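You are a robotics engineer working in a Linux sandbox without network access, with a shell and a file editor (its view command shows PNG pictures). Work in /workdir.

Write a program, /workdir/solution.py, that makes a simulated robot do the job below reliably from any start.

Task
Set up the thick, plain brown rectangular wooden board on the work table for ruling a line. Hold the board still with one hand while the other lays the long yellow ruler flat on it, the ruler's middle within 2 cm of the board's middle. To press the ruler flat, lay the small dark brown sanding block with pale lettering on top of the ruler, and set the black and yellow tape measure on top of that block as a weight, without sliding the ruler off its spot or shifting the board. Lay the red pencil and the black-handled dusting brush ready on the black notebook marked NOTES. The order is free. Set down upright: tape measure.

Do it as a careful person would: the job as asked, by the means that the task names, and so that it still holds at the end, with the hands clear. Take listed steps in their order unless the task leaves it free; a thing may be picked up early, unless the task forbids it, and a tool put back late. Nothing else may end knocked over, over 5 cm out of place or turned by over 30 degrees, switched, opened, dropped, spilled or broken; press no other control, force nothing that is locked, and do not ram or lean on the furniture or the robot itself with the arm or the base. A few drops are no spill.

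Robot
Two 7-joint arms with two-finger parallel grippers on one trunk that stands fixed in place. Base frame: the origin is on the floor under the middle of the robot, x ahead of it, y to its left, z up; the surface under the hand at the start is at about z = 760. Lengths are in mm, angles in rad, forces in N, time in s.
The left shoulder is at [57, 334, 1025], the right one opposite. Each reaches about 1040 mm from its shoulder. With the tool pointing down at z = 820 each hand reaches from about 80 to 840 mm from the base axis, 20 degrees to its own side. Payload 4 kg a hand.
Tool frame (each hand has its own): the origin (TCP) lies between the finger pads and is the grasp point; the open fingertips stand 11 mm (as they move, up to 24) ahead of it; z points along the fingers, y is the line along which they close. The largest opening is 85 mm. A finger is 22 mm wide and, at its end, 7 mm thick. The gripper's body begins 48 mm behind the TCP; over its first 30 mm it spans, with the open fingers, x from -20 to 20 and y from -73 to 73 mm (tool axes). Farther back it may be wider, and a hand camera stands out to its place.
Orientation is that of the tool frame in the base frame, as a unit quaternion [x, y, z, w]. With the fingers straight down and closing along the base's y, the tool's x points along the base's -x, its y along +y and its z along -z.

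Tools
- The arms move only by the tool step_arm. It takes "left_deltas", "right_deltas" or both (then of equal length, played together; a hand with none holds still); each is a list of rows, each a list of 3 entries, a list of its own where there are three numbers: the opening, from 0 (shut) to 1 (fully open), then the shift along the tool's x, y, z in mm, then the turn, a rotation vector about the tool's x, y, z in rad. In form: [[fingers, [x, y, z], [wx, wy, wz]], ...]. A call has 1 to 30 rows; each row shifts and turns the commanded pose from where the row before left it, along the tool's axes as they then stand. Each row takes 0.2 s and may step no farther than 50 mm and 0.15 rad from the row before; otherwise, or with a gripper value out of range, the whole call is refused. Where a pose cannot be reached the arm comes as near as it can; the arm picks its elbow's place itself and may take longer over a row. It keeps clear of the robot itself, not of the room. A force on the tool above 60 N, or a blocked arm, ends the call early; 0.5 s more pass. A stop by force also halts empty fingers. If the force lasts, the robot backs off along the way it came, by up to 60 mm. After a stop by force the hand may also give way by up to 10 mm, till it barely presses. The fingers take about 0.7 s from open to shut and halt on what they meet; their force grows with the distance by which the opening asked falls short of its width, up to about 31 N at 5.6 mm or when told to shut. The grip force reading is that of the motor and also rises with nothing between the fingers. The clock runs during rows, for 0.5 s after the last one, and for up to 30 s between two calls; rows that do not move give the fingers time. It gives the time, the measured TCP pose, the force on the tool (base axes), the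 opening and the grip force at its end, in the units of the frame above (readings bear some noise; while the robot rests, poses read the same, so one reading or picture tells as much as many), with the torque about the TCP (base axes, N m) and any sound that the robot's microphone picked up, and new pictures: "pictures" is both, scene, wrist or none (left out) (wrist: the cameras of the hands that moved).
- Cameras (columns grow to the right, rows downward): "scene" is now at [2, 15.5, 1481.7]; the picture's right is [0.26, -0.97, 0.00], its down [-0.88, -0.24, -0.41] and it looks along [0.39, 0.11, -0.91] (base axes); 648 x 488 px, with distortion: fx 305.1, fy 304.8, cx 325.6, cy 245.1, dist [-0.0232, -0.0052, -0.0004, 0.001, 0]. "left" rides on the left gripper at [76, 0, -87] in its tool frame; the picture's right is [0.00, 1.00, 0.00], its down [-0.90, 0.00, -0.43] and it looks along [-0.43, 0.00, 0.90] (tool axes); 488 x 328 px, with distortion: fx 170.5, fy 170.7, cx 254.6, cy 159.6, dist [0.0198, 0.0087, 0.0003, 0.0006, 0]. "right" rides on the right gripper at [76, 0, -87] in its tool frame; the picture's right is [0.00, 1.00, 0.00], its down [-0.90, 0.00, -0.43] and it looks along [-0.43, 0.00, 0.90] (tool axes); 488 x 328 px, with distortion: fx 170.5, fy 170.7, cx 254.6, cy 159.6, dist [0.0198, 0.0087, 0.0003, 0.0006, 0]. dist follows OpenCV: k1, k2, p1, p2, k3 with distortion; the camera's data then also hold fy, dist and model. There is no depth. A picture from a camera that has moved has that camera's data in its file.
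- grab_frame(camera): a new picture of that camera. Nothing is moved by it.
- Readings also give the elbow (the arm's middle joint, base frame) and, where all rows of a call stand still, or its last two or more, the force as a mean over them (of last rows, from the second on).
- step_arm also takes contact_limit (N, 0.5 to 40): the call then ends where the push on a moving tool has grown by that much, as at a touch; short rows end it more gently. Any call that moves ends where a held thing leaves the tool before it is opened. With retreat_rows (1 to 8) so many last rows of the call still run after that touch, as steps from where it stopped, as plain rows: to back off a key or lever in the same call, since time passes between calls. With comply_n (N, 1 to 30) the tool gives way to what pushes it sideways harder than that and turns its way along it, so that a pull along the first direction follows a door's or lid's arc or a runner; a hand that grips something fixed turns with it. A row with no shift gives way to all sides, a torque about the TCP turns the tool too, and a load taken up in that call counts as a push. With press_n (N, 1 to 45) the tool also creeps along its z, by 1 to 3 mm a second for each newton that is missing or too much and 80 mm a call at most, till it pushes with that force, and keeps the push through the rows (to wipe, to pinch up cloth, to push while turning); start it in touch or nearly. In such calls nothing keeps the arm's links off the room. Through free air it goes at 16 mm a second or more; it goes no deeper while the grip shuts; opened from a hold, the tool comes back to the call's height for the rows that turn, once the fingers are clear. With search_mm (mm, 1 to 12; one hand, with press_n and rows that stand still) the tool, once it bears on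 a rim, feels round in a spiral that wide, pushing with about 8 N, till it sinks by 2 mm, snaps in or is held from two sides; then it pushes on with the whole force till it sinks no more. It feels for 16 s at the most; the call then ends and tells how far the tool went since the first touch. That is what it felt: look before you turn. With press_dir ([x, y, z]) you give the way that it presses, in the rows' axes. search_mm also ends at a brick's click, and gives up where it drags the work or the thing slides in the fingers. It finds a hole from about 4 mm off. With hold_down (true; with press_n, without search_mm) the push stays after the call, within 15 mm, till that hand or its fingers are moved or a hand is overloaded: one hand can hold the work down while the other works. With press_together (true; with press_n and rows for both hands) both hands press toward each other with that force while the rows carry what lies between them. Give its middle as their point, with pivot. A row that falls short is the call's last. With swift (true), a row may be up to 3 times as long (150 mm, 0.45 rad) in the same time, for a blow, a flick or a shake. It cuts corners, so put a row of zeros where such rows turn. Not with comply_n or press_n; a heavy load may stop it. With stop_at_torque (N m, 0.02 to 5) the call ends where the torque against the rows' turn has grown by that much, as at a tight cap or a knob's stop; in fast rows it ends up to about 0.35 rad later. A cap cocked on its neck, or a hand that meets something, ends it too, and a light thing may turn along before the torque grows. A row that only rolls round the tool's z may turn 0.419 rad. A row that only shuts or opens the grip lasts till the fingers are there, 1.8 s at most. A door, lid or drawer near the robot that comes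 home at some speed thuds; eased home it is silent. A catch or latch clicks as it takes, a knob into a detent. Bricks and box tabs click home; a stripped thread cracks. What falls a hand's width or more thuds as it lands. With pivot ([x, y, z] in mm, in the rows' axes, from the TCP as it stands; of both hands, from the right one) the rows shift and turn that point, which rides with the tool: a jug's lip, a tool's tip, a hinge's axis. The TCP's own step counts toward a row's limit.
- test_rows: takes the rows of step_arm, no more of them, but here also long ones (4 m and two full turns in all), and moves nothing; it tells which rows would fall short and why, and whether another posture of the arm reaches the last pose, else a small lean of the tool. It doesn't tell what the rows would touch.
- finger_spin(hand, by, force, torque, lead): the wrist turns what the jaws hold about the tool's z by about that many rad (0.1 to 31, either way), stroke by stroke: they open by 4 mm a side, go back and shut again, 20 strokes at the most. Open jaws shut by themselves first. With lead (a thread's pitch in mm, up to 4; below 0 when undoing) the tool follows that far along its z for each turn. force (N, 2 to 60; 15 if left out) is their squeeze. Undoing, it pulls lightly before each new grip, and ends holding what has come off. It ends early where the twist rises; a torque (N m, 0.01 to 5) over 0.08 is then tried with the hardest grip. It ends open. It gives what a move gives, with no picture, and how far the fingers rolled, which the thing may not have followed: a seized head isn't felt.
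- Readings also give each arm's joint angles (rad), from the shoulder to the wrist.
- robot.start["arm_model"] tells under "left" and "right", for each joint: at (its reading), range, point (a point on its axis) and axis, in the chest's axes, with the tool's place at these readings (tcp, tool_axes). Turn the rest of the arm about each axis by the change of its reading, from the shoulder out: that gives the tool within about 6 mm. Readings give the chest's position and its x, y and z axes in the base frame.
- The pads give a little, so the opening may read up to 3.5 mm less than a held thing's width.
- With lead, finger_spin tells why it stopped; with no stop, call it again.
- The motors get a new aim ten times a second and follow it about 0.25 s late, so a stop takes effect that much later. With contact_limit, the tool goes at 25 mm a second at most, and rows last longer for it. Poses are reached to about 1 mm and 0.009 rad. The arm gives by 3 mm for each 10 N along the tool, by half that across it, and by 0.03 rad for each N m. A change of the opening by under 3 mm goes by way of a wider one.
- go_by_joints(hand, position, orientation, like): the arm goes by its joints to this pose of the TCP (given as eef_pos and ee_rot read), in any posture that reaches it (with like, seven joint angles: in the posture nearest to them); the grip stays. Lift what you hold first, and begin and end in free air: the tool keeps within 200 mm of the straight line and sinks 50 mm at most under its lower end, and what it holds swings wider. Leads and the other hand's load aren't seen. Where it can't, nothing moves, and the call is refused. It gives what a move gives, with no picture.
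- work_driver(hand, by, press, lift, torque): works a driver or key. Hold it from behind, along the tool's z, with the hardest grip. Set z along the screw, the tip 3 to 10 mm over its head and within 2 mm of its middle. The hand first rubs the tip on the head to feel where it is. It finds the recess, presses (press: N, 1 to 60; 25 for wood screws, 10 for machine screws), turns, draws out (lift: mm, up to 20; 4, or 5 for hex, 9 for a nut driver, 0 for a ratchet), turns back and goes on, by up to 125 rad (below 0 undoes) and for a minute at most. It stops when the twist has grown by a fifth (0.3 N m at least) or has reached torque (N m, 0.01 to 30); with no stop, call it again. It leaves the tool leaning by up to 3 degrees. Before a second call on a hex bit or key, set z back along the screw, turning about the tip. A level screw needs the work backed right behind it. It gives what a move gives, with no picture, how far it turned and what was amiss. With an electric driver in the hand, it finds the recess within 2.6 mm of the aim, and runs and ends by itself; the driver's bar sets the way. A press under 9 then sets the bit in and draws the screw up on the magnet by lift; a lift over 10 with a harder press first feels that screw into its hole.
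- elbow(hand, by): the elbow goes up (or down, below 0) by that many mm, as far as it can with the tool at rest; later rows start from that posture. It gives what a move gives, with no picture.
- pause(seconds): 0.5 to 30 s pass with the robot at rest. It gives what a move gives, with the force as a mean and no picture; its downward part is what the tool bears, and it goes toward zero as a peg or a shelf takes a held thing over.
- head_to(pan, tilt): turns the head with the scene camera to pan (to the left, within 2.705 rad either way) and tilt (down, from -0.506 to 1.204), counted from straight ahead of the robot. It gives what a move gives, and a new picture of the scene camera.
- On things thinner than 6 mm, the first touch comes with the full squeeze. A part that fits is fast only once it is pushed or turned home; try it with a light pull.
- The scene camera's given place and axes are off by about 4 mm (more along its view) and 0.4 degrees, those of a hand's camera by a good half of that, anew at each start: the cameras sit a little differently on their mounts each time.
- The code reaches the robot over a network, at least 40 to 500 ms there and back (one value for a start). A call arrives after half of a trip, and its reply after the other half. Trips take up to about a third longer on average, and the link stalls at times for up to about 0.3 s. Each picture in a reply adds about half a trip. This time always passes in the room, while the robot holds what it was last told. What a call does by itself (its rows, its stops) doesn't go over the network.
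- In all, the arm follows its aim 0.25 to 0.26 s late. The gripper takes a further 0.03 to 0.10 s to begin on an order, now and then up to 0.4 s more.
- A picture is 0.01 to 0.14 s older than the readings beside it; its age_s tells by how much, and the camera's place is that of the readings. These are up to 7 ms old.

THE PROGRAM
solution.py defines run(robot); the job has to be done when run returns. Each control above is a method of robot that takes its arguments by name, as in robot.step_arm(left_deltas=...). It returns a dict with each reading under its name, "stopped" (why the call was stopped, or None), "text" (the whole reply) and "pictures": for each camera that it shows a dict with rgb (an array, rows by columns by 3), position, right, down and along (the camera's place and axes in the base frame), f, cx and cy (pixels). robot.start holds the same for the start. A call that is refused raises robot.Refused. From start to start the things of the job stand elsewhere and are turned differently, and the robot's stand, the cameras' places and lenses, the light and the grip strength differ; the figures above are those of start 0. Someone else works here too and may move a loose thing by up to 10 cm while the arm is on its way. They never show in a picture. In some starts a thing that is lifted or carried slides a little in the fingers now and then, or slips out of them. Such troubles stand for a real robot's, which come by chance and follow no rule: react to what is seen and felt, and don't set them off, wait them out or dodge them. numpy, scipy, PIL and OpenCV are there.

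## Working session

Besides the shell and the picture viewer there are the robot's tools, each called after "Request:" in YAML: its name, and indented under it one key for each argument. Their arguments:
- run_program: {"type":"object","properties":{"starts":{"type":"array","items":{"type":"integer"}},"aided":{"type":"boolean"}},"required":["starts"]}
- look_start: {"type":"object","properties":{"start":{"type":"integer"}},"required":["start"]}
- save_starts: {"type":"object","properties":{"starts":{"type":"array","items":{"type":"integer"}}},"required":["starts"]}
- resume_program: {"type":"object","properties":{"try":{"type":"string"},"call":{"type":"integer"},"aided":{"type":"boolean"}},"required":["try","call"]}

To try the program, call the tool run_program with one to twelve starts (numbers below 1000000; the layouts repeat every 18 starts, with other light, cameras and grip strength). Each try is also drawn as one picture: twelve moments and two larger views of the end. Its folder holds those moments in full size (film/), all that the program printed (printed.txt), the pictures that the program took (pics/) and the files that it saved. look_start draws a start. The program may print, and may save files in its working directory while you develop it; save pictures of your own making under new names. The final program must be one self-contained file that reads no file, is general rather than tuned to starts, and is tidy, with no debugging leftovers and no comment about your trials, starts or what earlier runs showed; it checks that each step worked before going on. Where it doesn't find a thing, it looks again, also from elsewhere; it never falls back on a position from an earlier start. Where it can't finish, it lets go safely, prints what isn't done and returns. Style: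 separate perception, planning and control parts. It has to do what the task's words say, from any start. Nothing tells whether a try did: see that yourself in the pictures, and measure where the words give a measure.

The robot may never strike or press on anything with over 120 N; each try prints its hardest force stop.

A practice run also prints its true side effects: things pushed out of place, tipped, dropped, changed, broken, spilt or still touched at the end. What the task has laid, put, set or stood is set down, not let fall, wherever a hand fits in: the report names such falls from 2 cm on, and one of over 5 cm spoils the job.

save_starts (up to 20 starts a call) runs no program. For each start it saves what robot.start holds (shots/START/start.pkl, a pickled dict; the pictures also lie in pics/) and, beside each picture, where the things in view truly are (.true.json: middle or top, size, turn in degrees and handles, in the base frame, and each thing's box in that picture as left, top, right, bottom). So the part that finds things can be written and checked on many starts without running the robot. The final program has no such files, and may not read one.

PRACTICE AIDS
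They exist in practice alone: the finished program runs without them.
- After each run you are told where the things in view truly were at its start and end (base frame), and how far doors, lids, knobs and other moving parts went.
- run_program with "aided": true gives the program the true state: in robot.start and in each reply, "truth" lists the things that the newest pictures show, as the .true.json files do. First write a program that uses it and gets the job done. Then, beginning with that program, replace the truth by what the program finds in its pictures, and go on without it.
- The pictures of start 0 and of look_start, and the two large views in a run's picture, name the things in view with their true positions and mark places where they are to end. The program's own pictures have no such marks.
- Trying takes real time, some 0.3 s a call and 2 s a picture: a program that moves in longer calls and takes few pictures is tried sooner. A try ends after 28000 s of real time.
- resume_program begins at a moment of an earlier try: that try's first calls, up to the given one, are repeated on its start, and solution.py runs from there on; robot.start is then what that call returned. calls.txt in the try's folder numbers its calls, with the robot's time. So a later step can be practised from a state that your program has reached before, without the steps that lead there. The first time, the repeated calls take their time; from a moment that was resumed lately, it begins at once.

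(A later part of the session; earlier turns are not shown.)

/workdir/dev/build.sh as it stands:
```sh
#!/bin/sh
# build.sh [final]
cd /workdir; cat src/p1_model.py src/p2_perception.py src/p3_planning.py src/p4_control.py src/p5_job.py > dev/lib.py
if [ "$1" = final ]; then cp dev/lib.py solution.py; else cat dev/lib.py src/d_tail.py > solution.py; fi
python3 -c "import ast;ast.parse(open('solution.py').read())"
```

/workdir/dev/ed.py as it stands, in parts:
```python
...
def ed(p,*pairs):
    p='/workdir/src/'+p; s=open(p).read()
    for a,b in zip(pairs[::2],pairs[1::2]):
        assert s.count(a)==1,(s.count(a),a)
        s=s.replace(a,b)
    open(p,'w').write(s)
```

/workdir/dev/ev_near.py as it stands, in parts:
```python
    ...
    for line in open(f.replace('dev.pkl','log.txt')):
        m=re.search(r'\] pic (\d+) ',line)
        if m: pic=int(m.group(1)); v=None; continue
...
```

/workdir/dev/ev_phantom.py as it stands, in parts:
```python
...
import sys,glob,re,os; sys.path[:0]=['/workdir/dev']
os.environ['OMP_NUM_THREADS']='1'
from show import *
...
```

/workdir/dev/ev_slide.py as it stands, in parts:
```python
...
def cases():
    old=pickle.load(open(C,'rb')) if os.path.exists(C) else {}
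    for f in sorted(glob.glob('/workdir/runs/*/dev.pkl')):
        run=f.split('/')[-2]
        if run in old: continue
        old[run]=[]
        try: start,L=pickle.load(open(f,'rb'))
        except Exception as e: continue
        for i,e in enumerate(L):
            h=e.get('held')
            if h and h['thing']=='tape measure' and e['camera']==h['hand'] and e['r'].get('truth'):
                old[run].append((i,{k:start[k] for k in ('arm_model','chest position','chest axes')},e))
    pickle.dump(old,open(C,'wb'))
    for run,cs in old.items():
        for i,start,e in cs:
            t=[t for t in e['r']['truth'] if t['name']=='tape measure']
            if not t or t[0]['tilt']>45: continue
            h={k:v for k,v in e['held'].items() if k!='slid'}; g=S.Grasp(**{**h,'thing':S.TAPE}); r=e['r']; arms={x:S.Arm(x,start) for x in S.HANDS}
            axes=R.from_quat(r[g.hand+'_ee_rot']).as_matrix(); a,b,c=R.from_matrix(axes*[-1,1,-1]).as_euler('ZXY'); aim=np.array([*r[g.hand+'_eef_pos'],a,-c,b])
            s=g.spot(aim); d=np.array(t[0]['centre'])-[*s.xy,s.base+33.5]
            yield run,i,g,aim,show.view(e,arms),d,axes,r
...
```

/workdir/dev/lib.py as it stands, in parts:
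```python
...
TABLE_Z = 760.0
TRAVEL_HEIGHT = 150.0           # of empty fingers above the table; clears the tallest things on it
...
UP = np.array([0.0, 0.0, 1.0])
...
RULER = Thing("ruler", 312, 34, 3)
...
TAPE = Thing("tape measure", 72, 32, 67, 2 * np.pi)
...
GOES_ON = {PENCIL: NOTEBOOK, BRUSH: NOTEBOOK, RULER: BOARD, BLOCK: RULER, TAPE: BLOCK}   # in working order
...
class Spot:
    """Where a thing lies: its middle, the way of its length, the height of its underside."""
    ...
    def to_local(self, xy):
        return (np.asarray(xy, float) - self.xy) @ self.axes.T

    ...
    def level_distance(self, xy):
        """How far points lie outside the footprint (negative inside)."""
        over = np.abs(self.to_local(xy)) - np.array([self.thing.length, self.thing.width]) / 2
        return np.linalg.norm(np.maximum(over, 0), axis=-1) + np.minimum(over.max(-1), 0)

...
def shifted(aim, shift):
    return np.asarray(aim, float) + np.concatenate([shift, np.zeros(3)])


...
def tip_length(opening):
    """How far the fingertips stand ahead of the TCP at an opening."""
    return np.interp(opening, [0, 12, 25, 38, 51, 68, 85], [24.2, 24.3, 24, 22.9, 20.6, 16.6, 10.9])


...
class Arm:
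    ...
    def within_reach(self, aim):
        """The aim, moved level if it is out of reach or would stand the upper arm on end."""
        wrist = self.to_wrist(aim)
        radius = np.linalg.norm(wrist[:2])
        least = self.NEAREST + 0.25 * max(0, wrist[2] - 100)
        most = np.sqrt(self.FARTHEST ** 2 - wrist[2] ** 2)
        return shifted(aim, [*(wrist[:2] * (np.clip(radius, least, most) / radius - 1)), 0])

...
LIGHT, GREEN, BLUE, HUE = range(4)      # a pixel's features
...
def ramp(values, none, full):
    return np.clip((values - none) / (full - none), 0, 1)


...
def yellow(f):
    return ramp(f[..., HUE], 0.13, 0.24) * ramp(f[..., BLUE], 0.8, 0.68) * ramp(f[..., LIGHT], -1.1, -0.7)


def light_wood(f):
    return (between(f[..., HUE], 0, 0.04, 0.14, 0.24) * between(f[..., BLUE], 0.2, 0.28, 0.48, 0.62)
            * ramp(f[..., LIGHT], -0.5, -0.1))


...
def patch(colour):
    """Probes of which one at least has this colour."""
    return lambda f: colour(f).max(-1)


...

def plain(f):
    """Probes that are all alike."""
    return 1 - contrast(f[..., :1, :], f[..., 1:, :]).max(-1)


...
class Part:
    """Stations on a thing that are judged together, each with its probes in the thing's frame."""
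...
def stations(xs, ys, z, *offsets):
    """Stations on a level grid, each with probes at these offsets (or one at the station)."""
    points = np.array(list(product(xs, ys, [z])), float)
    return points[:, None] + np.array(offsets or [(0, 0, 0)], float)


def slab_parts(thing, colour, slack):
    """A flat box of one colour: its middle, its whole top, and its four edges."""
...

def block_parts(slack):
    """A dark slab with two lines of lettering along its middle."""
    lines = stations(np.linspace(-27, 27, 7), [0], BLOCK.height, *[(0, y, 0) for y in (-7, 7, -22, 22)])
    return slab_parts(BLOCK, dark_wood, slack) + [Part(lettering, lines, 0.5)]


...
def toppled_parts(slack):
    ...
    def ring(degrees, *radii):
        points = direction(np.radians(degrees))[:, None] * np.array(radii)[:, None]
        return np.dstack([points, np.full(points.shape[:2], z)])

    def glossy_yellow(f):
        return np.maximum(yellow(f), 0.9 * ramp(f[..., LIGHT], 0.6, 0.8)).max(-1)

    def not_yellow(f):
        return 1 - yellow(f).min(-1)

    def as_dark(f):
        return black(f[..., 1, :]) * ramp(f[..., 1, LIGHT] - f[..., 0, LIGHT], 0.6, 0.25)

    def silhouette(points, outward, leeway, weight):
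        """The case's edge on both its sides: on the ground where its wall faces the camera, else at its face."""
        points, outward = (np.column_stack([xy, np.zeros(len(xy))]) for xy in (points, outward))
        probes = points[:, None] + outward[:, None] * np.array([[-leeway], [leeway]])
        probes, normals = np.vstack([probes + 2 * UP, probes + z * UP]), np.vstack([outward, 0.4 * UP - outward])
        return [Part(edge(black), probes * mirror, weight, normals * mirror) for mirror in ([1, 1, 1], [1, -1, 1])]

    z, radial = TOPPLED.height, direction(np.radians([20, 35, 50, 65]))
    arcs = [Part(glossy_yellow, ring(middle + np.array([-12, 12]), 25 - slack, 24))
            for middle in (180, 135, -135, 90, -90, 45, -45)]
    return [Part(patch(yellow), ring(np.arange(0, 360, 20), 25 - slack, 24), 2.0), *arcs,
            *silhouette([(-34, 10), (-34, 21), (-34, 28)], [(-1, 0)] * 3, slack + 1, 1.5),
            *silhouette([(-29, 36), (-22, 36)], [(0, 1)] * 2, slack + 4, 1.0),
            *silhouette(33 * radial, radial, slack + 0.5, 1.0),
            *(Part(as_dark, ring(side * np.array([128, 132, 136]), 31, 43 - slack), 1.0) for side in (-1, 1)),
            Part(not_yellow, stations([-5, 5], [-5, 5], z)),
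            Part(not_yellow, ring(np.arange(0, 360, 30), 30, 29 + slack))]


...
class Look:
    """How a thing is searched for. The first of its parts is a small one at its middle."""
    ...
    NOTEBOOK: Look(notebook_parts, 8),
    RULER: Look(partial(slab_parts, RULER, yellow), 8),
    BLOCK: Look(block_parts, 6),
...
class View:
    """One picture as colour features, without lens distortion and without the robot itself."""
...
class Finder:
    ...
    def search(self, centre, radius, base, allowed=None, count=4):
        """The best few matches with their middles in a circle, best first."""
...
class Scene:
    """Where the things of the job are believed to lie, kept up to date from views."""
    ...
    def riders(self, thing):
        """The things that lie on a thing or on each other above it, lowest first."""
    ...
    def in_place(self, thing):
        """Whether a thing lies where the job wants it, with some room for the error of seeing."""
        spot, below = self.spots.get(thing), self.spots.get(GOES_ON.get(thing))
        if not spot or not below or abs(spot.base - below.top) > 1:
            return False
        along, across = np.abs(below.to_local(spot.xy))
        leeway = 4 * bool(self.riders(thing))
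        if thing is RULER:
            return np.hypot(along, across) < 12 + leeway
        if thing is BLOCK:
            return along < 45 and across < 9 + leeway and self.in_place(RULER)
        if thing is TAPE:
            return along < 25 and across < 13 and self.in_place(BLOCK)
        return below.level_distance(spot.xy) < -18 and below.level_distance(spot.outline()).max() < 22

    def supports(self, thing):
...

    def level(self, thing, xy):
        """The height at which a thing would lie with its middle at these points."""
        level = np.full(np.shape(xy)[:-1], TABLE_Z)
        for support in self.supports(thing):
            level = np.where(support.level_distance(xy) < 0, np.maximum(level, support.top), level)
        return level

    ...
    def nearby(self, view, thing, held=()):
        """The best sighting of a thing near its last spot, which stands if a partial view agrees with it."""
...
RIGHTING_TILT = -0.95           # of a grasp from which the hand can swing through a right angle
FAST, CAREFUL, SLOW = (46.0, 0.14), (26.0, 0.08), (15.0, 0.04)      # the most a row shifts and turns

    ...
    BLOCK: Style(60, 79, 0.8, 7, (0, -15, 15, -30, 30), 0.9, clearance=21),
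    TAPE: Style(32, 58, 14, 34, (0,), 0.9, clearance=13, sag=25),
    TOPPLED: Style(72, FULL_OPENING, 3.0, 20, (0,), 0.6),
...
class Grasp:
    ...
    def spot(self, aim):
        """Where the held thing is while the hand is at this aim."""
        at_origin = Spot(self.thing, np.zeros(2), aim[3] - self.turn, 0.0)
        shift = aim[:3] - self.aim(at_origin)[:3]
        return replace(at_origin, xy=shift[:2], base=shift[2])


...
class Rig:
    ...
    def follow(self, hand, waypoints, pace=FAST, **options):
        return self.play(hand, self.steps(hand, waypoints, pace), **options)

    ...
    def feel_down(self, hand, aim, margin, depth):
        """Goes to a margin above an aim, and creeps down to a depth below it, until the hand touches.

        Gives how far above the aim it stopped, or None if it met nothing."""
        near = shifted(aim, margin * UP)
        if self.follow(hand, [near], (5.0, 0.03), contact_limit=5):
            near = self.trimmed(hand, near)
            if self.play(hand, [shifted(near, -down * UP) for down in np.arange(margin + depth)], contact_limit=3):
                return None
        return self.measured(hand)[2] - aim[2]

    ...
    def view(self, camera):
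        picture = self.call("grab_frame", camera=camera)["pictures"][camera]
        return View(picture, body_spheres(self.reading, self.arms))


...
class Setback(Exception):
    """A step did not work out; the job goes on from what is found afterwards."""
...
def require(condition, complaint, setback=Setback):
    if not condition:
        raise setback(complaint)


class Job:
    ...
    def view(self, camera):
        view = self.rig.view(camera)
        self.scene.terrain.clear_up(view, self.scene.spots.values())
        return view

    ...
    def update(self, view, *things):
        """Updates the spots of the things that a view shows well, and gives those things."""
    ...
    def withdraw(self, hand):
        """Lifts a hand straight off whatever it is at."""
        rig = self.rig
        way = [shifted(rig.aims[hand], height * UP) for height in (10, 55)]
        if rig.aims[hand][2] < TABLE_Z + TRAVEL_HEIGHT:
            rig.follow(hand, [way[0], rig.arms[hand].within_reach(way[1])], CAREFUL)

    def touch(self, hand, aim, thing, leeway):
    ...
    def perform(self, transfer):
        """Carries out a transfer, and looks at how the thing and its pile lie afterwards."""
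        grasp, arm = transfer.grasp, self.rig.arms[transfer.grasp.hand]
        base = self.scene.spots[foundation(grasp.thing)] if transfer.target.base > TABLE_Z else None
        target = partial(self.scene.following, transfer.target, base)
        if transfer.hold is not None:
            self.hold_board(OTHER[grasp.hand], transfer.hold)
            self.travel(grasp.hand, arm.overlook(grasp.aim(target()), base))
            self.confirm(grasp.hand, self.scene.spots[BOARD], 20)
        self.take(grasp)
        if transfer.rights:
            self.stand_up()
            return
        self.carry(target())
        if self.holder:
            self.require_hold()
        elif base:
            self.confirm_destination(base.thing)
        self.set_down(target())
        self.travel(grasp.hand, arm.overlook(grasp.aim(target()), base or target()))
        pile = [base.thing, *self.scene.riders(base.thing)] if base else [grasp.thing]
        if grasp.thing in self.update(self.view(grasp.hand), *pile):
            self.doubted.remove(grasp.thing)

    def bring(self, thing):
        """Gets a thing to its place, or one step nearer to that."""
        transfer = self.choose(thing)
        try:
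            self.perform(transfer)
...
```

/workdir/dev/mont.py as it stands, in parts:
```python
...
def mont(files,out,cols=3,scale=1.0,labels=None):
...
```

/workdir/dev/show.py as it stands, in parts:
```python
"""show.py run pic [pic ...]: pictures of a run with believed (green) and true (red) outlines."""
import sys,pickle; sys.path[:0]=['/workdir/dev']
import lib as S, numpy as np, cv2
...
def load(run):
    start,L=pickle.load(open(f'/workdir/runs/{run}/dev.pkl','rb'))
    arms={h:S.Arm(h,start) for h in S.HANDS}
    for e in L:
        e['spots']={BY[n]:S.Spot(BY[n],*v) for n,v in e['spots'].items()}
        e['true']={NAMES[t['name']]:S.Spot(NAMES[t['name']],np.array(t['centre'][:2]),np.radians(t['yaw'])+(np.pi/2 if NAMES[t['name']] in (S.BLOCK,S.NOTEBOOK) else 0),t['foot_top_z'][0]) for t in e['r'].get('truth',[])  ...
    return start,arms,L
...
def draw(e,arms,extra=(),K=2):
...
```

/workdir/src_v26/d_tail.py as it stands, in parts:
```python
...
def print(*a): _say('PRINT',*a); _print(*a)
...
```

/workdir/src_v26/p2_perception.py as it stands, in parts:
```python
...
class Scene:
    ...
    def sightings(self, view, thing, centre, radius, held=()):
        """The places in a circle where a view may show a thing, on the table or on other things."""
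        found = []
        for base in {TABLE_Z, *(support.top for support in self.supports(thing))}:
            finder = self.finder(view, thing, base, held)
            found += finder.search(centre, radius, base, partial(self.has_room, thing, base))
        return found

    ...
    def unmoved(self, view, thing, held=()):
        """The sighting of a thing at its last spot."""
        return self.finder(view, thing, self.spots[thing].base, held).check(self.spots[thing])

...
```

View /workdir/view/a.png

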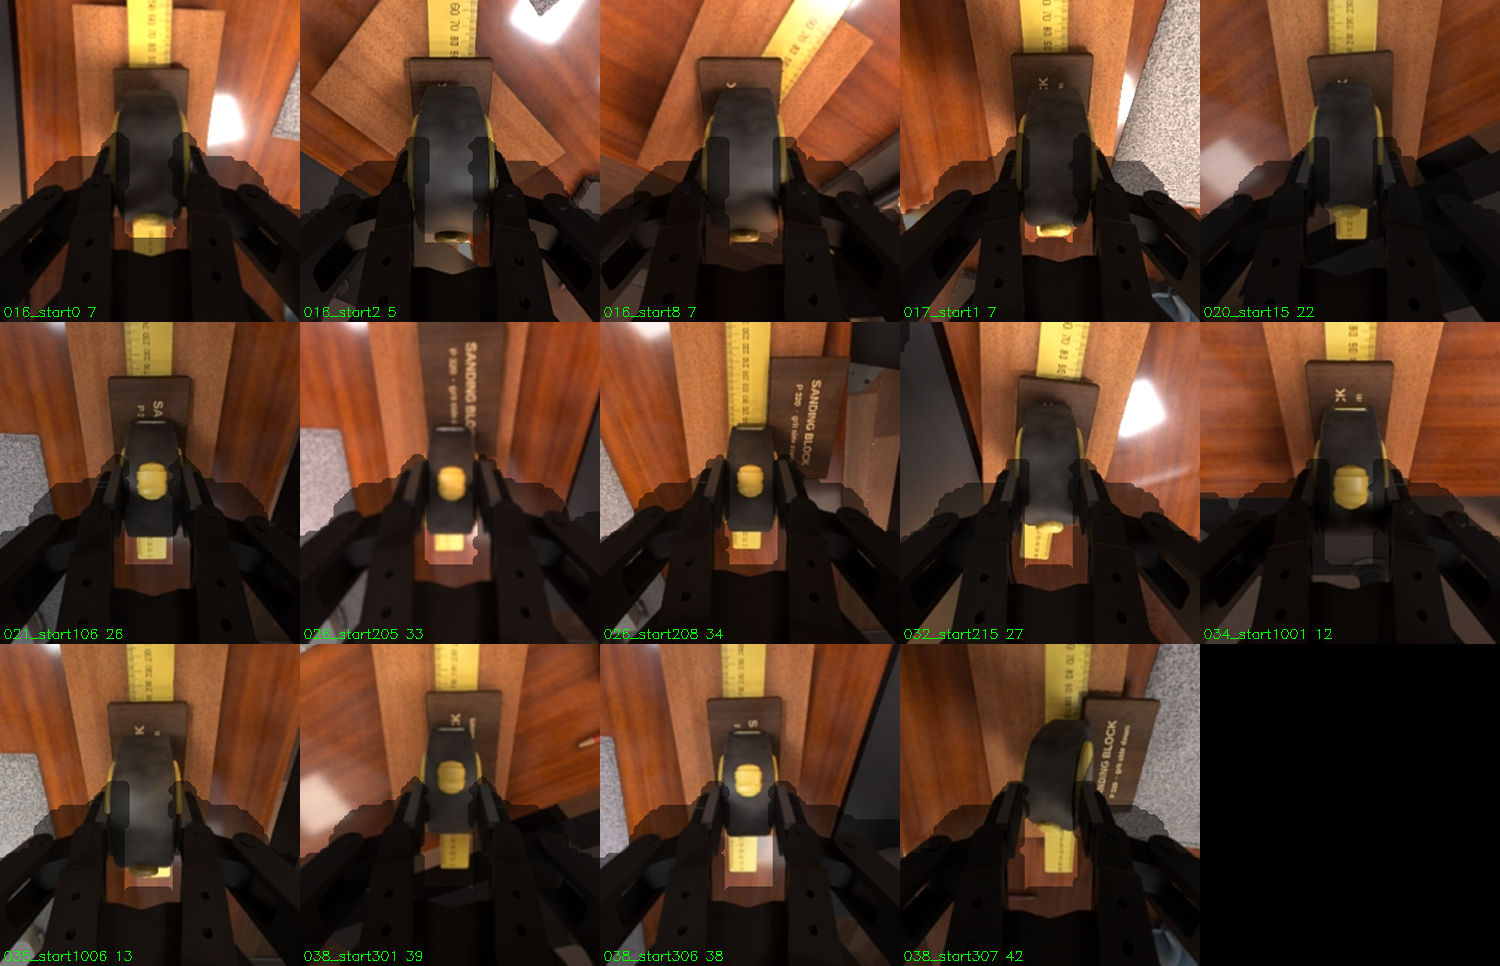

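```bash
cd /workdir && python3 - <<'E'
import sys; sys.path[:0]=['dev']
from ed import ed
ed('p2_perception.py',
'''def light_wood(f):''','''def glossy_yellow(f):
    """Yellow, or the glare that can lie on it."""
    return np.maximum(yellow(f), 0.9 * ramp(f[..., LIGHT], 0.6, 0.8))


def not_yellow(f):
    return 1 - yellow(f)


def light_wood(f):''',
'''def block_parts(slack):''','''def ruler_parts(slack):
    """A yellow strip. Its ends weigh more, as they alone tell how far along it lies."""
    steps, ends = slack + np.array([1, 8]), []
    for sign, (side, colour) in product((-1, 1), ((-1, glossy_yellow), (1, not_yellow))):
        xs = sign * (RULER.length / 2 + side * steps)
        ends.append(Part(patch(colour), stations(xs, [-8, 8], RULER.height), 0.6))
    return slab_parts(RULER, yellow, slack) + ends


def block_parts(slack):''',
'''    def glossy_yellow(f):
        return np.maximum(yellow(f), 0.9 * ramp(f[..., LIGHT], 0.6, 0.8)).max(-1)

    def not_yellow(f):
        return 1 - yellow(f).min(-1)

''','',
'Part(glossy_yellow, ring(','Part(patch(glossy_yellow), ring(',
'Part(not_yellow, stations([-5, 5]','Part(patch(not_yellow), stations([-5, 5]',
'Part(not_yellow, ring(','Part(patch(not_yellow), ring(',
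'Look(partial(slab_parts, RULER, yellow), 8)','Look(ruler_parts, 8)',
'''    def level(self, thing, xy):''','''    def top_near(self, xy):
        """The height of the highest thing within a hand's half width of a point."""
        return max([TABLE_Z] + [spot.top for spot in self.spots.values() if spot.level_distance(xy) < 55])

    def level(self, thing, xy):''')
ed('p3_planning.py','clearance=13, sag=25','clearance=13, sag=34')
ed('p5_job.py',
'''        """Lifts a hand straight off whatever it is at."""
        rig = self.rig
        way = [shifted(rig.aims[hand], height * UP) for height in (10, 55)]
        if rig.aims[hand][2] < TABLE_Z + TRAVEL_HEIGHT:
            rig.follow(hand, [way[0], rig.arms[hand].within_reach(way[1])], CAREFUL)
''','''        """Lifts a hand off whatever it is at, straight up until its fingers are over the things beside them."""
        rig, aim = self.rig, self.rig.aims[hand]
        if aim[2] < TABLE_Z + TRAVEL_HEIGHT:
            clear = shifted(aim, max(10, self.scene.top_near(aim[:2]) + tip_length(0) + 10 - aim[2]) * UP)
            rig.follow(hand, [clear, rig.arms[hand].within_reach(shifted(clear, 40 * UP))], CAREFUL)
''',
'''        if thing is TAPE:
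            require(rig.follow(hand, [aim], (5.0, 0.03), contact_limit=4), f"the fingers met the {thing.name}", Blocked)
        else:
''','''        way = [shifted(aim, (thing.height - style.tips + 6) * UP)] + ([aim] if thing is TAPE else [])
        require(rig.follow(hand, way, GUARDED, contact_limit=4), f"the fingers met the {thing.name}", Blocked)
        if thing is not TAPE:
''',
'''        if grasp.thing in self.update(self.view(grasp.hand), *pile):
            self.doubted.remove(grasp.thing)
''','''        if grasp.thing in self.update(self.view(grasp.hand), *pile):
            self.doubted.remove(grasp.thing)
        amiss = [thing for thing in pile if base and thing in GOES_ON and not self.scene.in_place(thing)]
        if amiss:
            self.doubted += amiss
            raise Setback(f"the {amiss[0].name} does not seem to lie in its place")
''')
ed('p4_control.py','self.follow(hand, [near], (5.0, 0.03), contact_limit=5)','self.follow(hand, [near], GUARDED, contact_limit=5)')
ed('p3_planning.py','FAST, CAREFUL, SLOW = (46.0, 0.14), (26.0, 0.08), (15.0, 0.04)      # the most a row shifts and turns',
 'FAST, CAREFUL, SLOW, GUARDED = (46.0, 0.14), (26.0, 0.08), (15.0, 0.04), (5.0, 0.03)    # a row\'s most shift and turn')
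E
dev/build.sh; cp final_v26.py solution.py
cat > dev/ev_ruler.py <<'E'
"""ev_ruler.py file: every recorded look at the ruler, replayed with that file's perception."""
import sys,glob,re,os,types,pickle; sys.path[:0]=['/workdir/dev']
os.environ['OMP_NUM_THREADS']='1'
S=types.ModuleType('lib'); sys.modules['lib']=S; exec(compile(open(sys.argv[1]).read(),'x','exec'),S.__dict__)
from show import *
cv2.setNumThreads(1); out={}
for f in sorted(glob.glob('/workdir/runs/*/dev.pkl'))[::-1]:
    run=f.split('/')[-2]
    if run<'019': continue
    try: start,arms,L=load(run)
    except Exception as ex: continue
    pic=None
    for line in open(f.replace('dev.pkl','log.txt')):
        m=re.search(r'\] pic (\d+) ',line)
        if m: pic=int(m.group(1)); continue
        if ']   near ruler' not in line or pic is None or pic>=len(L): continue
        e=L[pic]
        if S.RULER not in e['spots'] or S.RULER not in e['true']: continue
        v=view(e,arms); sc=S.Scene(); sc.spots=dict(e['spots']); t=e['true'][S.RULER]
        s=sc.nearby(v,S.RULER)
        out[run,pic]=dict(cam=e['camera'],riders=len(sc.riders(S.RULER)),err=np.abs(t.to_local(s.spot.xy)),dz=s.spot.base-t.base,seen=s.seen,fit=s.fit,before=np.linalg.norm(e['spots'][S.RULER].xy-t.xy))
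pickle.dump(out,open(sys.argv[2],'wb'))
E
(time python3 dev/ev_ruler.py final_v26.py /tmp/r_old.pkl) 2>&1 | grep real & python3 dev/ev_ruler.py dev/lib.py /tmp/r_new.pkl; wait
cat > /tmp/cmp.py <<'E'
import pickle,numpy as np
a,b=[pickle.load(open(f'/tmp/r_{n}.pkl','rb')) for n in ('old','new')]
for name,sel in (('hand bare',lambda d:d['cam']!='scene' and not d['riders']),('hand pile',lambda d:d['cam']!='scene' and d['riders']),('scene',lambda d:d['cam']=='scene')):
    for n,D in (('old',a),('new',b)):
        X=[d for d in D.values() if sel(d)]; ok=[d for d in X if d['seen']>0.45 and d['fit']>0.76]; E=np.array([d['err'] for d in ok])
        print(name,n,len(X),'believed',len(ok),'along p50/p95/max',np.percentile(E[:,0],[50,95,100]).round(1),'across',np.percentile(E[:,1],[50,95,100]).round(1),'fit min/p5',np.percentile([d['fit'] for d in X],[0,5]).round(2))
for k in b:
    f=lambda d:f"err {d['err'].round(0)} dz {d['dz']:.0f} seen {d['seen']:.2f} fit {d['fit']:.2f}"
    if b[k]['err'].max()>8 or a[k]['err'].max()>8: print(k,b[k]['cam'],b[k]['riders'],f"before {b[k]['before']:.0f} old",f(a[k]),'| new',f(b[k]))
E
python3 /tmp/cmp.py | head -50
```

```text
real	2m58.499s
hand bare old 306 believed 300 along p50/p95/max [ 1.6  6.9 52.1] across [1.5 5.3 8.8] fit min/p5 [0.49 0.84]
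hand bare new 306 believed 280 along p50/p95/max [ 1.7  5.8 57.1] across [1.6 5.5 8.8] fit min/p5 [0.63 0.86]
hand pile old 116 believed 100 along p50/p95/max [ 2.2  6.7 48.8] across [1.7 3.8 6.2] fit min/p5 [0.69 0.77]
hand pile new 116 believed 113 along p50/p95/max [1.9 6.2 9.2] across [1.6 3.8 6.5] fit min/p5 [0.73 0.79]
scene old 101 believed 95 along p50/p95/max [ 3.2  8.9 13.3] across [ 2.4  8.5 10.9] fit min/p5 [0.7  0.76]
scene new 101 believed 101 along p50/p95/max [ 3.4  8.5 11.9] across [ 2.3  8.4 10.7] fit min/p5 [0.77 0.81]
('040_start311', 35) scene 1 before 2 old err [2. 8.] dz 0 seen 0.73 fit 0.96 | new err [2. 8.] dz 0 seen 0.79 fit 0.96
('040_start309', 6) left 0 before 151 old err [14.  5.] dz 0 seen 0.63 fit 0.49 | new err [8. 3.] dz 0 seen 0.55 fit 0.66
('039_start313', 10) right 0 before 47 old err [3. 9.] dz 0 seen 0.68 fit 1.07 | new err [4. 8.] dz 0 seen 0.63 fit 1.05
('039_start313', 13) left 0 before 9 old err [3. 9.] dz 0 seen 0.64 fit 0.98 | new err [3. 9.] dz 0 seen 0.61 fit 0.98
('039_start312', 11) left 0 before 70 old err [29.  1.] dz 0 seen 0.50 fit 1.13 | new err [55.  0.] dz 0 seen 0.44 fit 1.06
('039_start311', 7) left 0 before 69 old err [9. 7.] dz 0 seen 0.60 fit 0.91 | new err [57.  6.] dz 0 seen 0.50 fit 0.96
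('039_start311', 32) scene 0 before 3 old err [4. 8.] dz 0 seen 1.00 fit 0.93 | new err [4. 8.] dz 0 seen 1.00 fit 0.95
('039_start311', 34) scene 0 before 3 old err [4. 8.] dz 0 seen 1.00 fit 0.93 | new err [4. 8.] dz 0 seen 1.00 fit 0.95
('039_start311', 35) scene 0 before 3 old err [4. 8.] dz 0 seen 1.00 fit 0.93 | new err [4. 8.] dz 0 seen 1.00 fit 0.95
('039_start309', 6) left 0 before 7 old err [11.  3.] dz 0 seen 0.87 fit 1.02 | new err [3. 3.] dz 0 seen 0.92 fit 0.91
('039_start309', 7) left 0 before 12 old err [11.  3.] dz 0 seen 0.70 fit 1.05 | new err [11.  3.] dz 0 seen 0.65 fit 1.04
('039_start309', 11) left 0 before 3 old err [9. 3.] dz 0 seen 0.87 fit 1.00 | new err [2. 3.] dz 0 seen 0.92 fit 0.94
('039_start309', 12) left 0 before 9 old err [15.  1.] dz 0 seen 0.72 fit 0.82 | new err [9. 3.] dz 0 seen 0.65 fit 0.77
('039_start309', 18) left 0 before 2 old err [9. 2.] dz 0 seen 0.84 fit 0.92 | new err [4. 2.] dz 0 seen 0.78 fit 0.94
('038_start306', 27) scene 2 before 2 old err [2. 9.] dz 0 seen 0.70 fit 0.93 | new err [3. 9.] dz 0 seen 0.78 fit 0.94
('038_start305', 7) left 0 before 52 old err [52.  1.] dz 0 seen 0.61 fit 1.08 | new err [52.  1.] dz 0 seen 0.45 fit 1.08
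('038_start305', 12) left 0 before 3 old err [12.  1.] dz 0 seen 0.82 fit 0.91 | new err [3. 2.] dz 0 seen 0.76 fit 0.89
('038_start304', 32) scene 2 before 7 old err [9. 5.] dz 0 seen 0.69 fit 0.96 | new err [8. 5.] dz 0 seen 0.77 fit 0.97
('038_start304', 35) scene 2 before 7 old err [9. 5.] dz 0 seen 0.69 fit 0.95 | new err [8. 5.] dz 0 seen 0.77 fit 0.96
('038_start304', 37) scene 2 before 7 old err [9. 5.] dz 0 seen 0.69 fit 0.95 | new err [8. 5.] dz 0 seen 0.77 fit 0.96
('038_start301', 17) scene 2 before 3 old err [13.  0.] dz 0 seen 0.61 fit 1.03 | new err [12.  0.] dz 0 seen 0.71 fit 1.00
('034_start1003', 30) scene 2 before 2 old err [0. 8.] dz 0 seen 0.64 fit 1.07 | new err [2. 1.] dz 0 seen 0.73 fit 0.95
('034_start1001', 24) left 2 before 7 old err [74.  2.] dz 0 seen 0.34 fit 1.21 | new err [7. 0.] dz 0 seen 0.51 fit 0.83
('034_start1001', 25) scene 2 before 7 old err [8. 2.] dz 0 seen 0.63 fit 0.93 | new err [9. 2.] dz 0 seen 0.72 fit 0.96
('032_start213', 23) left 2 before 3 old err [73.  3.] dz 0 seen 0.39 fit 1.10 | new err [0. 3.] dz 0 seen 0.61 fit 0.75
('032_start213', 24) scene 2 before 3 old err [ 5. 11.] dz 0 seen 0.61 fit 1.02 | new err [ 5. 11.] dz 0 seen 0.71 fit 1.00
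('032_start210', 25) scene 2 before 3 old err [11.  1.] dz 0 seen 0.65 fit 1.04 | new err [11.  1.] dz 0 seen 0.75 fit 1.02
('032_start210', 31) scene 2 before 3 old err [11.  1.] dz 0 seen 0.65 fit 1.04 | new err [10.  1.] dz 0 seen 0.75 fit 1.03
('032_start208', 12) left 0 before 57 old err [7. 2.] dz 0 seen 0.50 fit 0.98 | new err [137.   3.] dz 0 seen 0.45 fit 1.00
('026_start207', 53) left 0 before 3 old err [9. 1.] dz 0 seen 0.87 fit 0.85 | new err [3. 1.] dz 0 seen 0.84 fit 0.85
('026_start207', 57) right 1 before 9 old err [9. 1.] dz 0 seen 0.52 fit 0.81 | new err [2. 2.] dz 0 seen 0.75 fit 0.85
('026_start207', 61) left 2 before 9 old err [9. 2.] dz 0 seen 0.55 fit 0.72 | new err [9. 2.] dz 0 seen 0.64 fit 0.81
('026_start205', 33) right 2 before 1 old err [49.  4.] dz 0 seen 0.53 fit 0.79 | new err [0. 4.] dz 0 seen 0.68 fit 0.73
('026_start204', 16) left 0 before 2 old err [5. 3.] dz 0 seen 0.87 fit 0.88 | new err [10.  3.] dz 0 seen 0.84 fit 0.90
('026_start201', 21) right 2 before 1 old err [81.  0.] dz 0 seen 0.35 fit 1.20 | new err [1. 0.] dz 0 seen 0.64 fit 0.85
('026_start201', 22) scene 2 before 1 old err [5. 9.] dz 0 seen 0.69 fit 0.96 | new err [5. 8.] dz 0 seen 0.76 fit 0.97
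('026_start201', 24) scene 2 before 1 old err [5. 8.] dz 0 seen 0.69 fit 0.96 | new err [5. 8.] dz 0 seen 0.76 fit 0.97
('026_start201', 26) scene 2 before 1 old err [5. 9.] dz 0 seen 0.69 fit 0.96 | new err [5. 8.] dz 0 seen 0.76 fit 0.97
('022_start15', 14) right 0 before 3 old err [30.  2.] dz 0 seen 0.81 fit 0.88 | new err [2. 2.] dz 0 seen 0.92 fit 0.88
('022_start15', 29) left 1 before 2 old err [95.  3.] dz 0 seen 0.35 fit 1.20 | new err [0. 2.] dz 0 seen 0.57 fit 0.74
('022_start15', 33) left 2 before 2 old err [72.  2.] dz 0 seen 0.39 fit 1.09 | new err [0. 2.] dz 0 seen 0.64 fit 0.79
('022_start12', 18) left 0 before 4 old err [4. 0.] dz 0 seen 0.59 fit 0.93 | new err [29.  1.] dz 0 seen 0.47 fit 0.99
('021_start122', 25) scene 2 before 4 old err [ 1. 10.] dz 0 seen 0.68 fit 0.99 | new err [ 0. 10.] dz 0 seen 0.76 fit 0.98
('021_start121', 21) left 2 before 2 old err [18.  2.] dz 0 seen 0.64 fit 0.74 | new err [2. 1.] dz 0 seen 0.64 fit 0.77
```

```bash
cd /workdir && python3 - <<'E'
import sys; sys.path[:0]=['dev']
from ed import ed
ed('p2_perception.py',
'''    steps, ends = slack + np.array([1, 8]), []
    for sign, (side, colour) in product((-1, 1), ((-1, glossy_yellow), (1, not_yellow))):
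        xs = sign * (RULER.length / 2 + side * steps)
        ends.append(Part(patch(colour), stations(xs, [-8, 8], RULER.height), 0.6))
    return slab_parts(RULER, yellow, slack) + ends
''','''    probes = np.vstack([stations([RULER.length / 2], [-8, 8], RULER.height, (-step, 0, 0), (step, 0, 0))
                        for step in (slack + 1, slack + 7)])
    ends = [Part(yellow_end, probes * [sign, 1, 1], 0.8) for sign in (-1, 1)]
    return slab_parts(RULER, yellow, slack) + ends
''',
'''def plain(f):''','''def yellow_end(f):
    """A yellow probe, and one that is not."""
    return glossy_yellow(f[..., 0, :]) * not_yellow(f[..., 1, :])


def plain(f):''')
E
dev/build.sh; cp final_v26.py solution.py; sed 's/probes \* \[sign, 1, 1\], 0.8)/probes * [sign, 1, 1], 1.3)/' dev/lib.py > /tmp/lib13.py
python3 dev/ev_ruler.py /tmp/lib13.py /tmp/r_13.pkl & python3 dev/ev_ruler.py dev/lib.py /tmp/r_08.pkl; wait
cat > /tmp/cmp.py <<'E'
import pickle,numpy as np,sys,re
names=sys.argv[1:]
Ds={n:pickle.load(open(f'/tmp/r_{n}.pkl','rb')) for n in names}
close=set()
for run in {k[0] for k in Ds['old']}:
    L=open(f'/workdir/runs/{run}/log.txt').read().split('\n'); pics=[(i,int(m.group(1)),m.group(2)) for i,l in enumerate(L) if (m:=re.search(r'\] pic (\d+) (\w+)',l))]
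    for (i,p,c),(j,q,d) in zip(pics,pics[1:]):
        if j==i+2 and c==d and 'near ruler' in L[i+1] and c!='scene': close.add((run,q))
for name,sel in (('first look',lambda k,d:d['cam']!='scene' and not d['riders'] and k not in close),('closer',lambda k,d:k in close),('pile',lambda k,d:d['cam']!='scene' and d['riders']),('scene',lambda k,d:d['cam']=='scene')):
    for n,D in Ds.items():
        X=[d for k,d in D.items() if sel(k,d)]; ok=[d for d in X if name=='closer' or d['seen']>0.45 and d['fit']>0.76]; E=np.array([d['err'] for d in ok])
        print(f'{name:10s} {n:4s}',len(X),'believed',len(ok),'along',np.percentile(E[:,0],[50,95,100]).round(1),'over 12:',(E[:,0]>12).sum(),'across',np.percentile(E[:,1],[50,95,100]).round(1),'fit',np.percentile([d['fit'] for d in X],[0,5]).round(2))
for k,d in Ds['old'].items():
    f=lambda d:f"{d['err'][0]:.0f} seen {d['seen']:.2f} fit {d['fit']:.2f}"
    if any(D[k]['err'][0]>12 or k not in close and (D[k]['seen']<=.45 or D[k]['fit']<=.76) for n,D in Ds.items() if n!='old'): print(*k,d['cam'],d['riders'],'closer'*(k in close),f"before {d['before']:.0f}:",' | '.join(f(D[k]) for D in Ds.values()))
E
python3 /tmp/cmp.py old new 08 13
```

```text
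first look old  210 believed 205 along [ 1.6  5.1 29.9] over 12: 1 across [1.6 5.2 8.8] fit [0.49 0.84]
first look new  210 believed 206 along [1.6 5.1 9.8] over 12: 0 across [1.6 5.3 8.8] fit [0.63 0.85]
first look 08   210 believed 206 along [1.6 4.7 9.8] over 12: 0 across [1.6 5.4 8.8] fit [0.58 0.82]
first look 13   210 believed 205 along [1.7 5.3 9.2] over 12: 0 across [1.5 5.6 8.8] fit [0.58 0.83]
closer     old  96 believed 96 along [ 1.7  9.7 52.1] over 12: 3 across [1.5 5.6 7.3] fit [0.81 0.89]
closer     new  96 believed 96 along [  1.7  28.4 136.6] over 12: 6 across [1.5 5.5 7.3] fit [0.77 0.89]
closer     08   96 believed 96 along [  1.7  10.  136.7] over 12: 4 across [1.5 6.5 8.8] fit [0.75 0.87]
closer     13   96 believed 96 along [  1.7  10.3 137. ] over 12: 4 across [1.5 5.6 7.3] fit [0.76 0.89]
pile       old  116 believed 100 along [ 2.2  6.7 48.8] over 12: 1 across [1.7 3.8 6.2] fit [0.69 0.77]
pile       new  116 believed 113 along [1.9 6.2 9.2] over 12: 0 across [1.6 3.8 6.5] fit [0.73 0.79]
pile       08   116 believed 107 along [1.9 6.5 9.2] over 12: 0 across [1.5 3.8 6.5] fit [0.69 0.76]
pile       13   116 believed 113 along [1.9 5.8 9.2] over 12: 0 across [1.6 3.8 6.5] fit [0.69 0.79]
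scene      old  101 believed 95 along [ 3.2  8.9 13.3] over 12: 1 across [ 2.4  8.5 10.9] fit [0.7  0.76]
scene      new  101 believed 101 along [ 3.4  8.5 11.9] over 12: 0 across [ 2.3  8.4 10.7] fit [0.77 0.81]
scene      08   101 believed 101 along [ 3.4  8.6 12. ] over 12: 1 across [ 2.4  8.4 10.7] fit [0.76 0.8 ]
scene      13   101 believed 101 along [ 3.6  8.7 11.8] over 12: 0 across [ 2.4  8.4 10.7] fit [0.79 0.81]
040_start309 6 left 0  before 151: 14 seen 0.63 fit 0.49 | 8 seen 0.55 fit 0.66 | 7 seen 0.56 fit 0.64 | 7 seen 0.55 fit 0.67
039_start312 11 left 0 closer before 70: 29 seen 0.50 fit 1.13 | 55 seen 0.44 fit 1.06 | 28 seen 0.40 fit 1.13 | 28 seen 0.36 fit 1.13
039_start311 7 left 0 closer before 69: 9 seen 0.60 fit 0.91 | 57 seen 0.50 fit 0.96 | 73 seen 0.44 fit 1.08 | 72 seen 0.44 fit 1.08
038_start305 7 left 0 closer before 52: 52 seen 0.61 fit 1.08 | 52 seen 0.45 fit 1.08 | 52 seen 0.49 fit 1.08 | 52 seen 0.44 fit 1.08
038_start301 17 scene 2  before 3: 13 seen 0.61 fit 1.03 | 12 seen 0.71 fit 1.00 | 12 seen 0.69 fit 0.99 | 12 seen 0.72 fit 0.99
038_start300 19 right 2  before 3: 2 seen 0.43 fit 1.08 | 2 seen 0.52 fit 1.05 | 2 seen 0.44 fit 1.06 | 2 seen 0.45 fit 1.05
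032_start213 23 left 2  before 3: 73 seen 0.39 fit 1.10 | 0 seen 0.61 fit 0.75 | 0 seen 0.54 fit 0.71 | 6 seen 0.73 fit 0.80
032_start211 27 right 1  before 3: 3 seen 0.68 fit 0.69 | 3 seen 0.76 fit 0.78 | 3 seen 0.74 fit 0.75 | 3 seen 0.77 fit 0.78
032_start208 12 left 0 closer before 57: 7 seen 0.50 fit 0.98 | 137 seen 0.45 fit 1.00 | 137 seen 0.44 fit 1.00 | 137 seen 0.45 fit 0.99
026_start205 33 right 2  before 1: 49 seen 0.53 fit 0.79 | 0 seen 0.68 fit 0.73 | 0 seen 0.62 fit 0.69 | 0 seen 0.66 fit 0.69
026_start205 39 left 0  before 49: 7 seen 1.00 fit 0.67 | 0 seen 1.00 fit 0.63 | 0 seen 1.00 fit 0.58 | 0 seen 1.00 fit 0.58
022_start15 29 left 1  before 2: 95 seen 0.35 fit 1.20 | 0 seen 0.57 fit 0.74 | 0 seen 0.51 fit 0.70 | 0 seen 0.50 fit 0.73
022_start15 33 left 2  before 2: 72 seen 0.39 fit 1.09 | 0 seen 0.64 fit 0.79 | 0 seen 0.59 fit 0.76 | 0 seen 0.61 fit 0.79
022_start12 18 left 0 closer before 4: 4 seen 0.59 fit 0.93 | 29 seen 0.47 fit 0.99 | 4 seen 0.47 fit 0.93 | 4 seen 0.42 fit 0.93
021_start121 21 left 2  before 2: 18 seen 0.64 fit 0.74 | 2 seen 0.64 fit 0.77 | 2 seen 0.59 fit 0.74 | 2 seen 0.61 fit 0.77
021_start113 24 left 2  before 7: 92 seen 0.40 fit 1.18 | 2 seen 0.66 fit 0.80 | 2 seen 0.62 fit 0.75 | 2 seen 0.63 fit 0.73
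021_start108 27 left 0  before 2: 2 seen 0.59 fit 1.04 | 2 seen 0.50 fit 1.03 | 2 seen 0.47 fit 1.04 | 2 seen 0.42 fit 1.04
020_start15 23 left 0  before 3: 1 seen 0.54 fit 1.05 | 1 seen 0.43 fit 1.05 | 1 seen 0.43 fit 1.05 | 1 seen 0.39 fit 1.05
020_start15 28 left 0  before 4: 2 seen 0.52 fit 1.02 | 2 seen 0.38 fit 1.02 | 2 seen 0.42 fit 1.02 | 2 seen 0.38 fit 1.02
020_start12 21 left 0 closer before 4: 4 seen 0.62 fit 0.89 | 28 seen 0.49 fit 0.96 | 4 seen 0.50 fit 0.89 | 4 seen 0.45 fit 0.89
019_start4 23 right 1  before 2: 92 seen 0.41 fit 1.17 | 1 seen 0.58 fit 0.86 | 92 seen 0.33 fit 1.17 | 1 seen 0.51 fit 0.85
```

```bash
cd /workdir && sed -i 's/probes \* \[sign, 1, 1\], 0.8)/probes * [sign, 1, 1], 1.3)/' src/p2_perception.py && dev/build.sh; cp final_v26.py solution.py; cat > /tmp/t.py <<'E'
import sys; sys.path[:0]=['/workdir/dev']
from show import *
ims=[]
for run,i in (('039_start311',7),('038_start305',7),('039_start312',11),('032_start208',12)):
    start,arms,L=load(run); e=L[i]; v=view(e,arms); sc=S.Scene(); sc.spots=dict(e['spots']); old=sc.spots[S.RULER]
    same=sc.unmoved(v,S.RULER); print(run,'true at',old.to_local(e['true'][S.RULER].xy).round(),f'same {same.score:.2f} {same.seen:.2f} {same.fit:.2f}',[(old.to_local(s.spot.xy).round().tolist(),round(s.score,2),round(s.seen,2),round(s.fit,2)) for s in sc.sightings(v,S.RULER,old.xy,150)[:3]])
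    ims.append(draw(e,arms))
mont(ims,'/workdir/view/a.png',2,0.6)
E
python3 /tmp/t.py | sed 's/np.float..//g'
```

```text
039_start311 true at [-41. -55.] same 0.26 0.66 0.19 [([-113.0, -49.0], (0.66), (0.44), (1.08)), ([-99.0, -49.0], (0.65), (0.5), (0.96)), ([-39.0, -48.0], (0.61), (0.4), (0.97))]
038_start305 true at [52.  2.] same 0.66 0.44 1.08 [([56.0, 3.0], (0.74), (0.58), (1.08)), ([5.0, 3.0], (0.66), (0.44), (1.08)), ([-24.0, 4.0], (0.65), (0.41), (1.09))]
039_start312 true at [  4. -69.] same 0.26 0.65 0.20 [([42.0, -71.0], (0.62), (0.36), (1.13)), ([-24.0, -70.0], (0.62), (0.36), (1.13)), ([21.0, -71.0], (0.62), (0.35), (1.14))]
032_start208 true at [ 10. -57.] same 0.26 0.62 0.18 [([-127.0, -52.0], (0.64), (0.45), (0.99)), ([-124.0, -62.0], (0.62), (0.4), (1.0)), ([16.0, -54.0], (0.61), (0.43), (0.92))]
```

View /workdir/view/a.png

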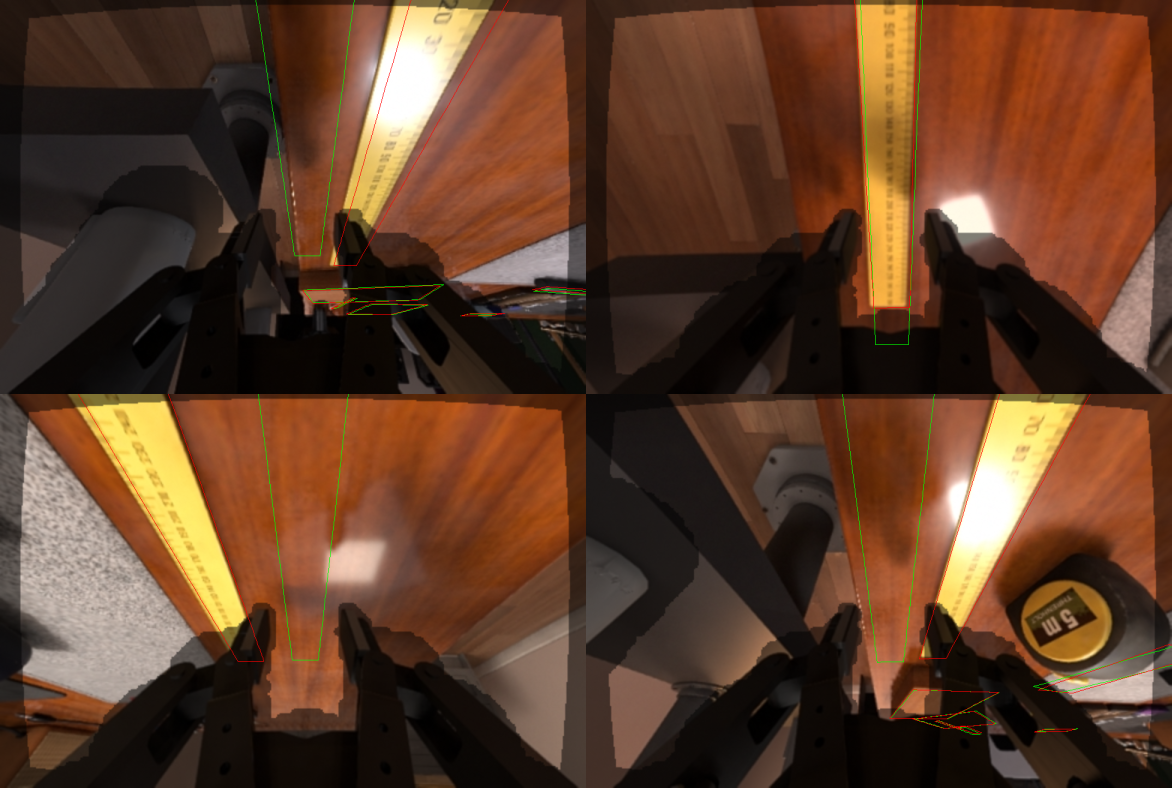

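```bash
cd /workdir && python3 - <<'E'
import cv2,numpy as np,sys,json,glob,os
sys.path[:0]=['dev']
import lib as S
def V(n,run='043_start1021'):
    f=glob.glob(f'runs/{run}/pics/{n}_*.png')[0]
    p=json.load(open(f[:-4]+'.json')); p['rgb']=cv2.imread(f)[...,::-1].copy()
    return S.View(p,np.array([[0,0,5000.,1]]))
yaw=np.arctan2(-0.4764,0.8792)
for n in ('146','221','224','288','304','384','427','442'):
    sc=S.Scene()
    sc.spots={S.BOARD:S.Spot(S.BOARD,np.array([414.,67]),yaw),S.RULER:S.Spot(S.RULER,np.array([414.,66]),yaw,790.),S.BLOCK:S.Spot(S.BLOCK,np.array([414.,66]),yaw,793.)}
    if n in('304','442'): sc.spots[S.TAPE]=S.Spot(S.TAPE,np.array([414.,66]),yaw,806.)
    v=V(n); t=S.RULER; old=sc.spots[t]; same=sc.unmoved(v,t); s=sc.nearby(v,t)
    print(n,'moved',old.to_local(s.spot.xy).round(1),f'score {s.score:.2f} seen {s.seen:.2f} fit {s.fit:.2f} | same {same.score:.2f} {same.fit:.2f}')
E
dev/build.sh; (python3 dev/mock.py 1 0 1 2 3 4 5 6 7 8 > /tmp/m1.txt 2>&1 &  python3 dev/mock.py 1 9 10 11 12 13 14 15 16 17 > /tmp/m2.txt 2>&1; wait); cat /tmp/m1.txt /tmp/m2.txt | grep -v '^ *\[' | grep -v 'slipped\|^Done' | cut -c1-200
```

```text
146 moved [0. 0.] score 0.61 seen 0.49 fit 0.83 | same 0.61 0.83
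221 moved [0. 0.] score 0.61 seen 0.49 fit 0.83 | same 0.61 0.83
224 moved [0. 0.] score 0.61 seen 0.49 fit 0.83 | same 0.61 0.83
288 moved [0. 0.] score 0.61 seen 0.50 fit 0.83 | same 0.61 0.83
304 moved [0. 0.] score 0.60 seen 0.49 fit 0.80 | same 0.60 0.80
384 moved [0. 0.] score 0.60 seen 0.49 fit 0.80 | same 0.60 0.80
427 moved [0. 0.] score 0.63 seen 0.49 fit 0.91 | same 0.63 0.91
442 moved [0. 0.] score 0.61 seen 0.43 fit 0.94 | same 0.61 0.94
Setback: the fingers did not close on the pencil.
0 OK clock 337 cpu 14 least gap 34
1 OK clock 195 cpu 6 least gap 44
Setback: the tape measure has moved.
2 OK clock 315 cpu 21 least gap 38
3 OK clock 234 cpu 11 least gap 43
Setback: the tape measure has moved.
4 OK clock 289 cpu 12 least gap 46
Setback: the fingers met the ruler.
Setback: the fingers met the ruler.
Setback: the fingers did not meet the board.
5 OK clock 451 cpu 25 least gap 47
6 OK clock 204 cpu 9 least gap 47
7 OK clock 202 cpu 8 least gap 31
8 OK clock 287 cpu 11 least gap 60
Setback: the fingers did not close on the pencil.
Setback: the tape measure has moved.
9 OK clock 280 cpu 13 least gap 39
10 OK clock 165 cpu 5 least gap 35
11 OK clock 208 cpu 12 least gap 35
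12 OK clock 200 cpu 10 least gap 38
13 OK clock 182 cpu 6 least gap 53
Setback: the tape measure has moved.
14 OK clock 311 cpu 16 least gap 51
Setback: the tape measure has moved.
15 OK clock 201 cpu 7 least gap 68
16 OK clock 233 cpu 12 least gap 53
17 OK clock 286 cpu 13 least gap 31
```

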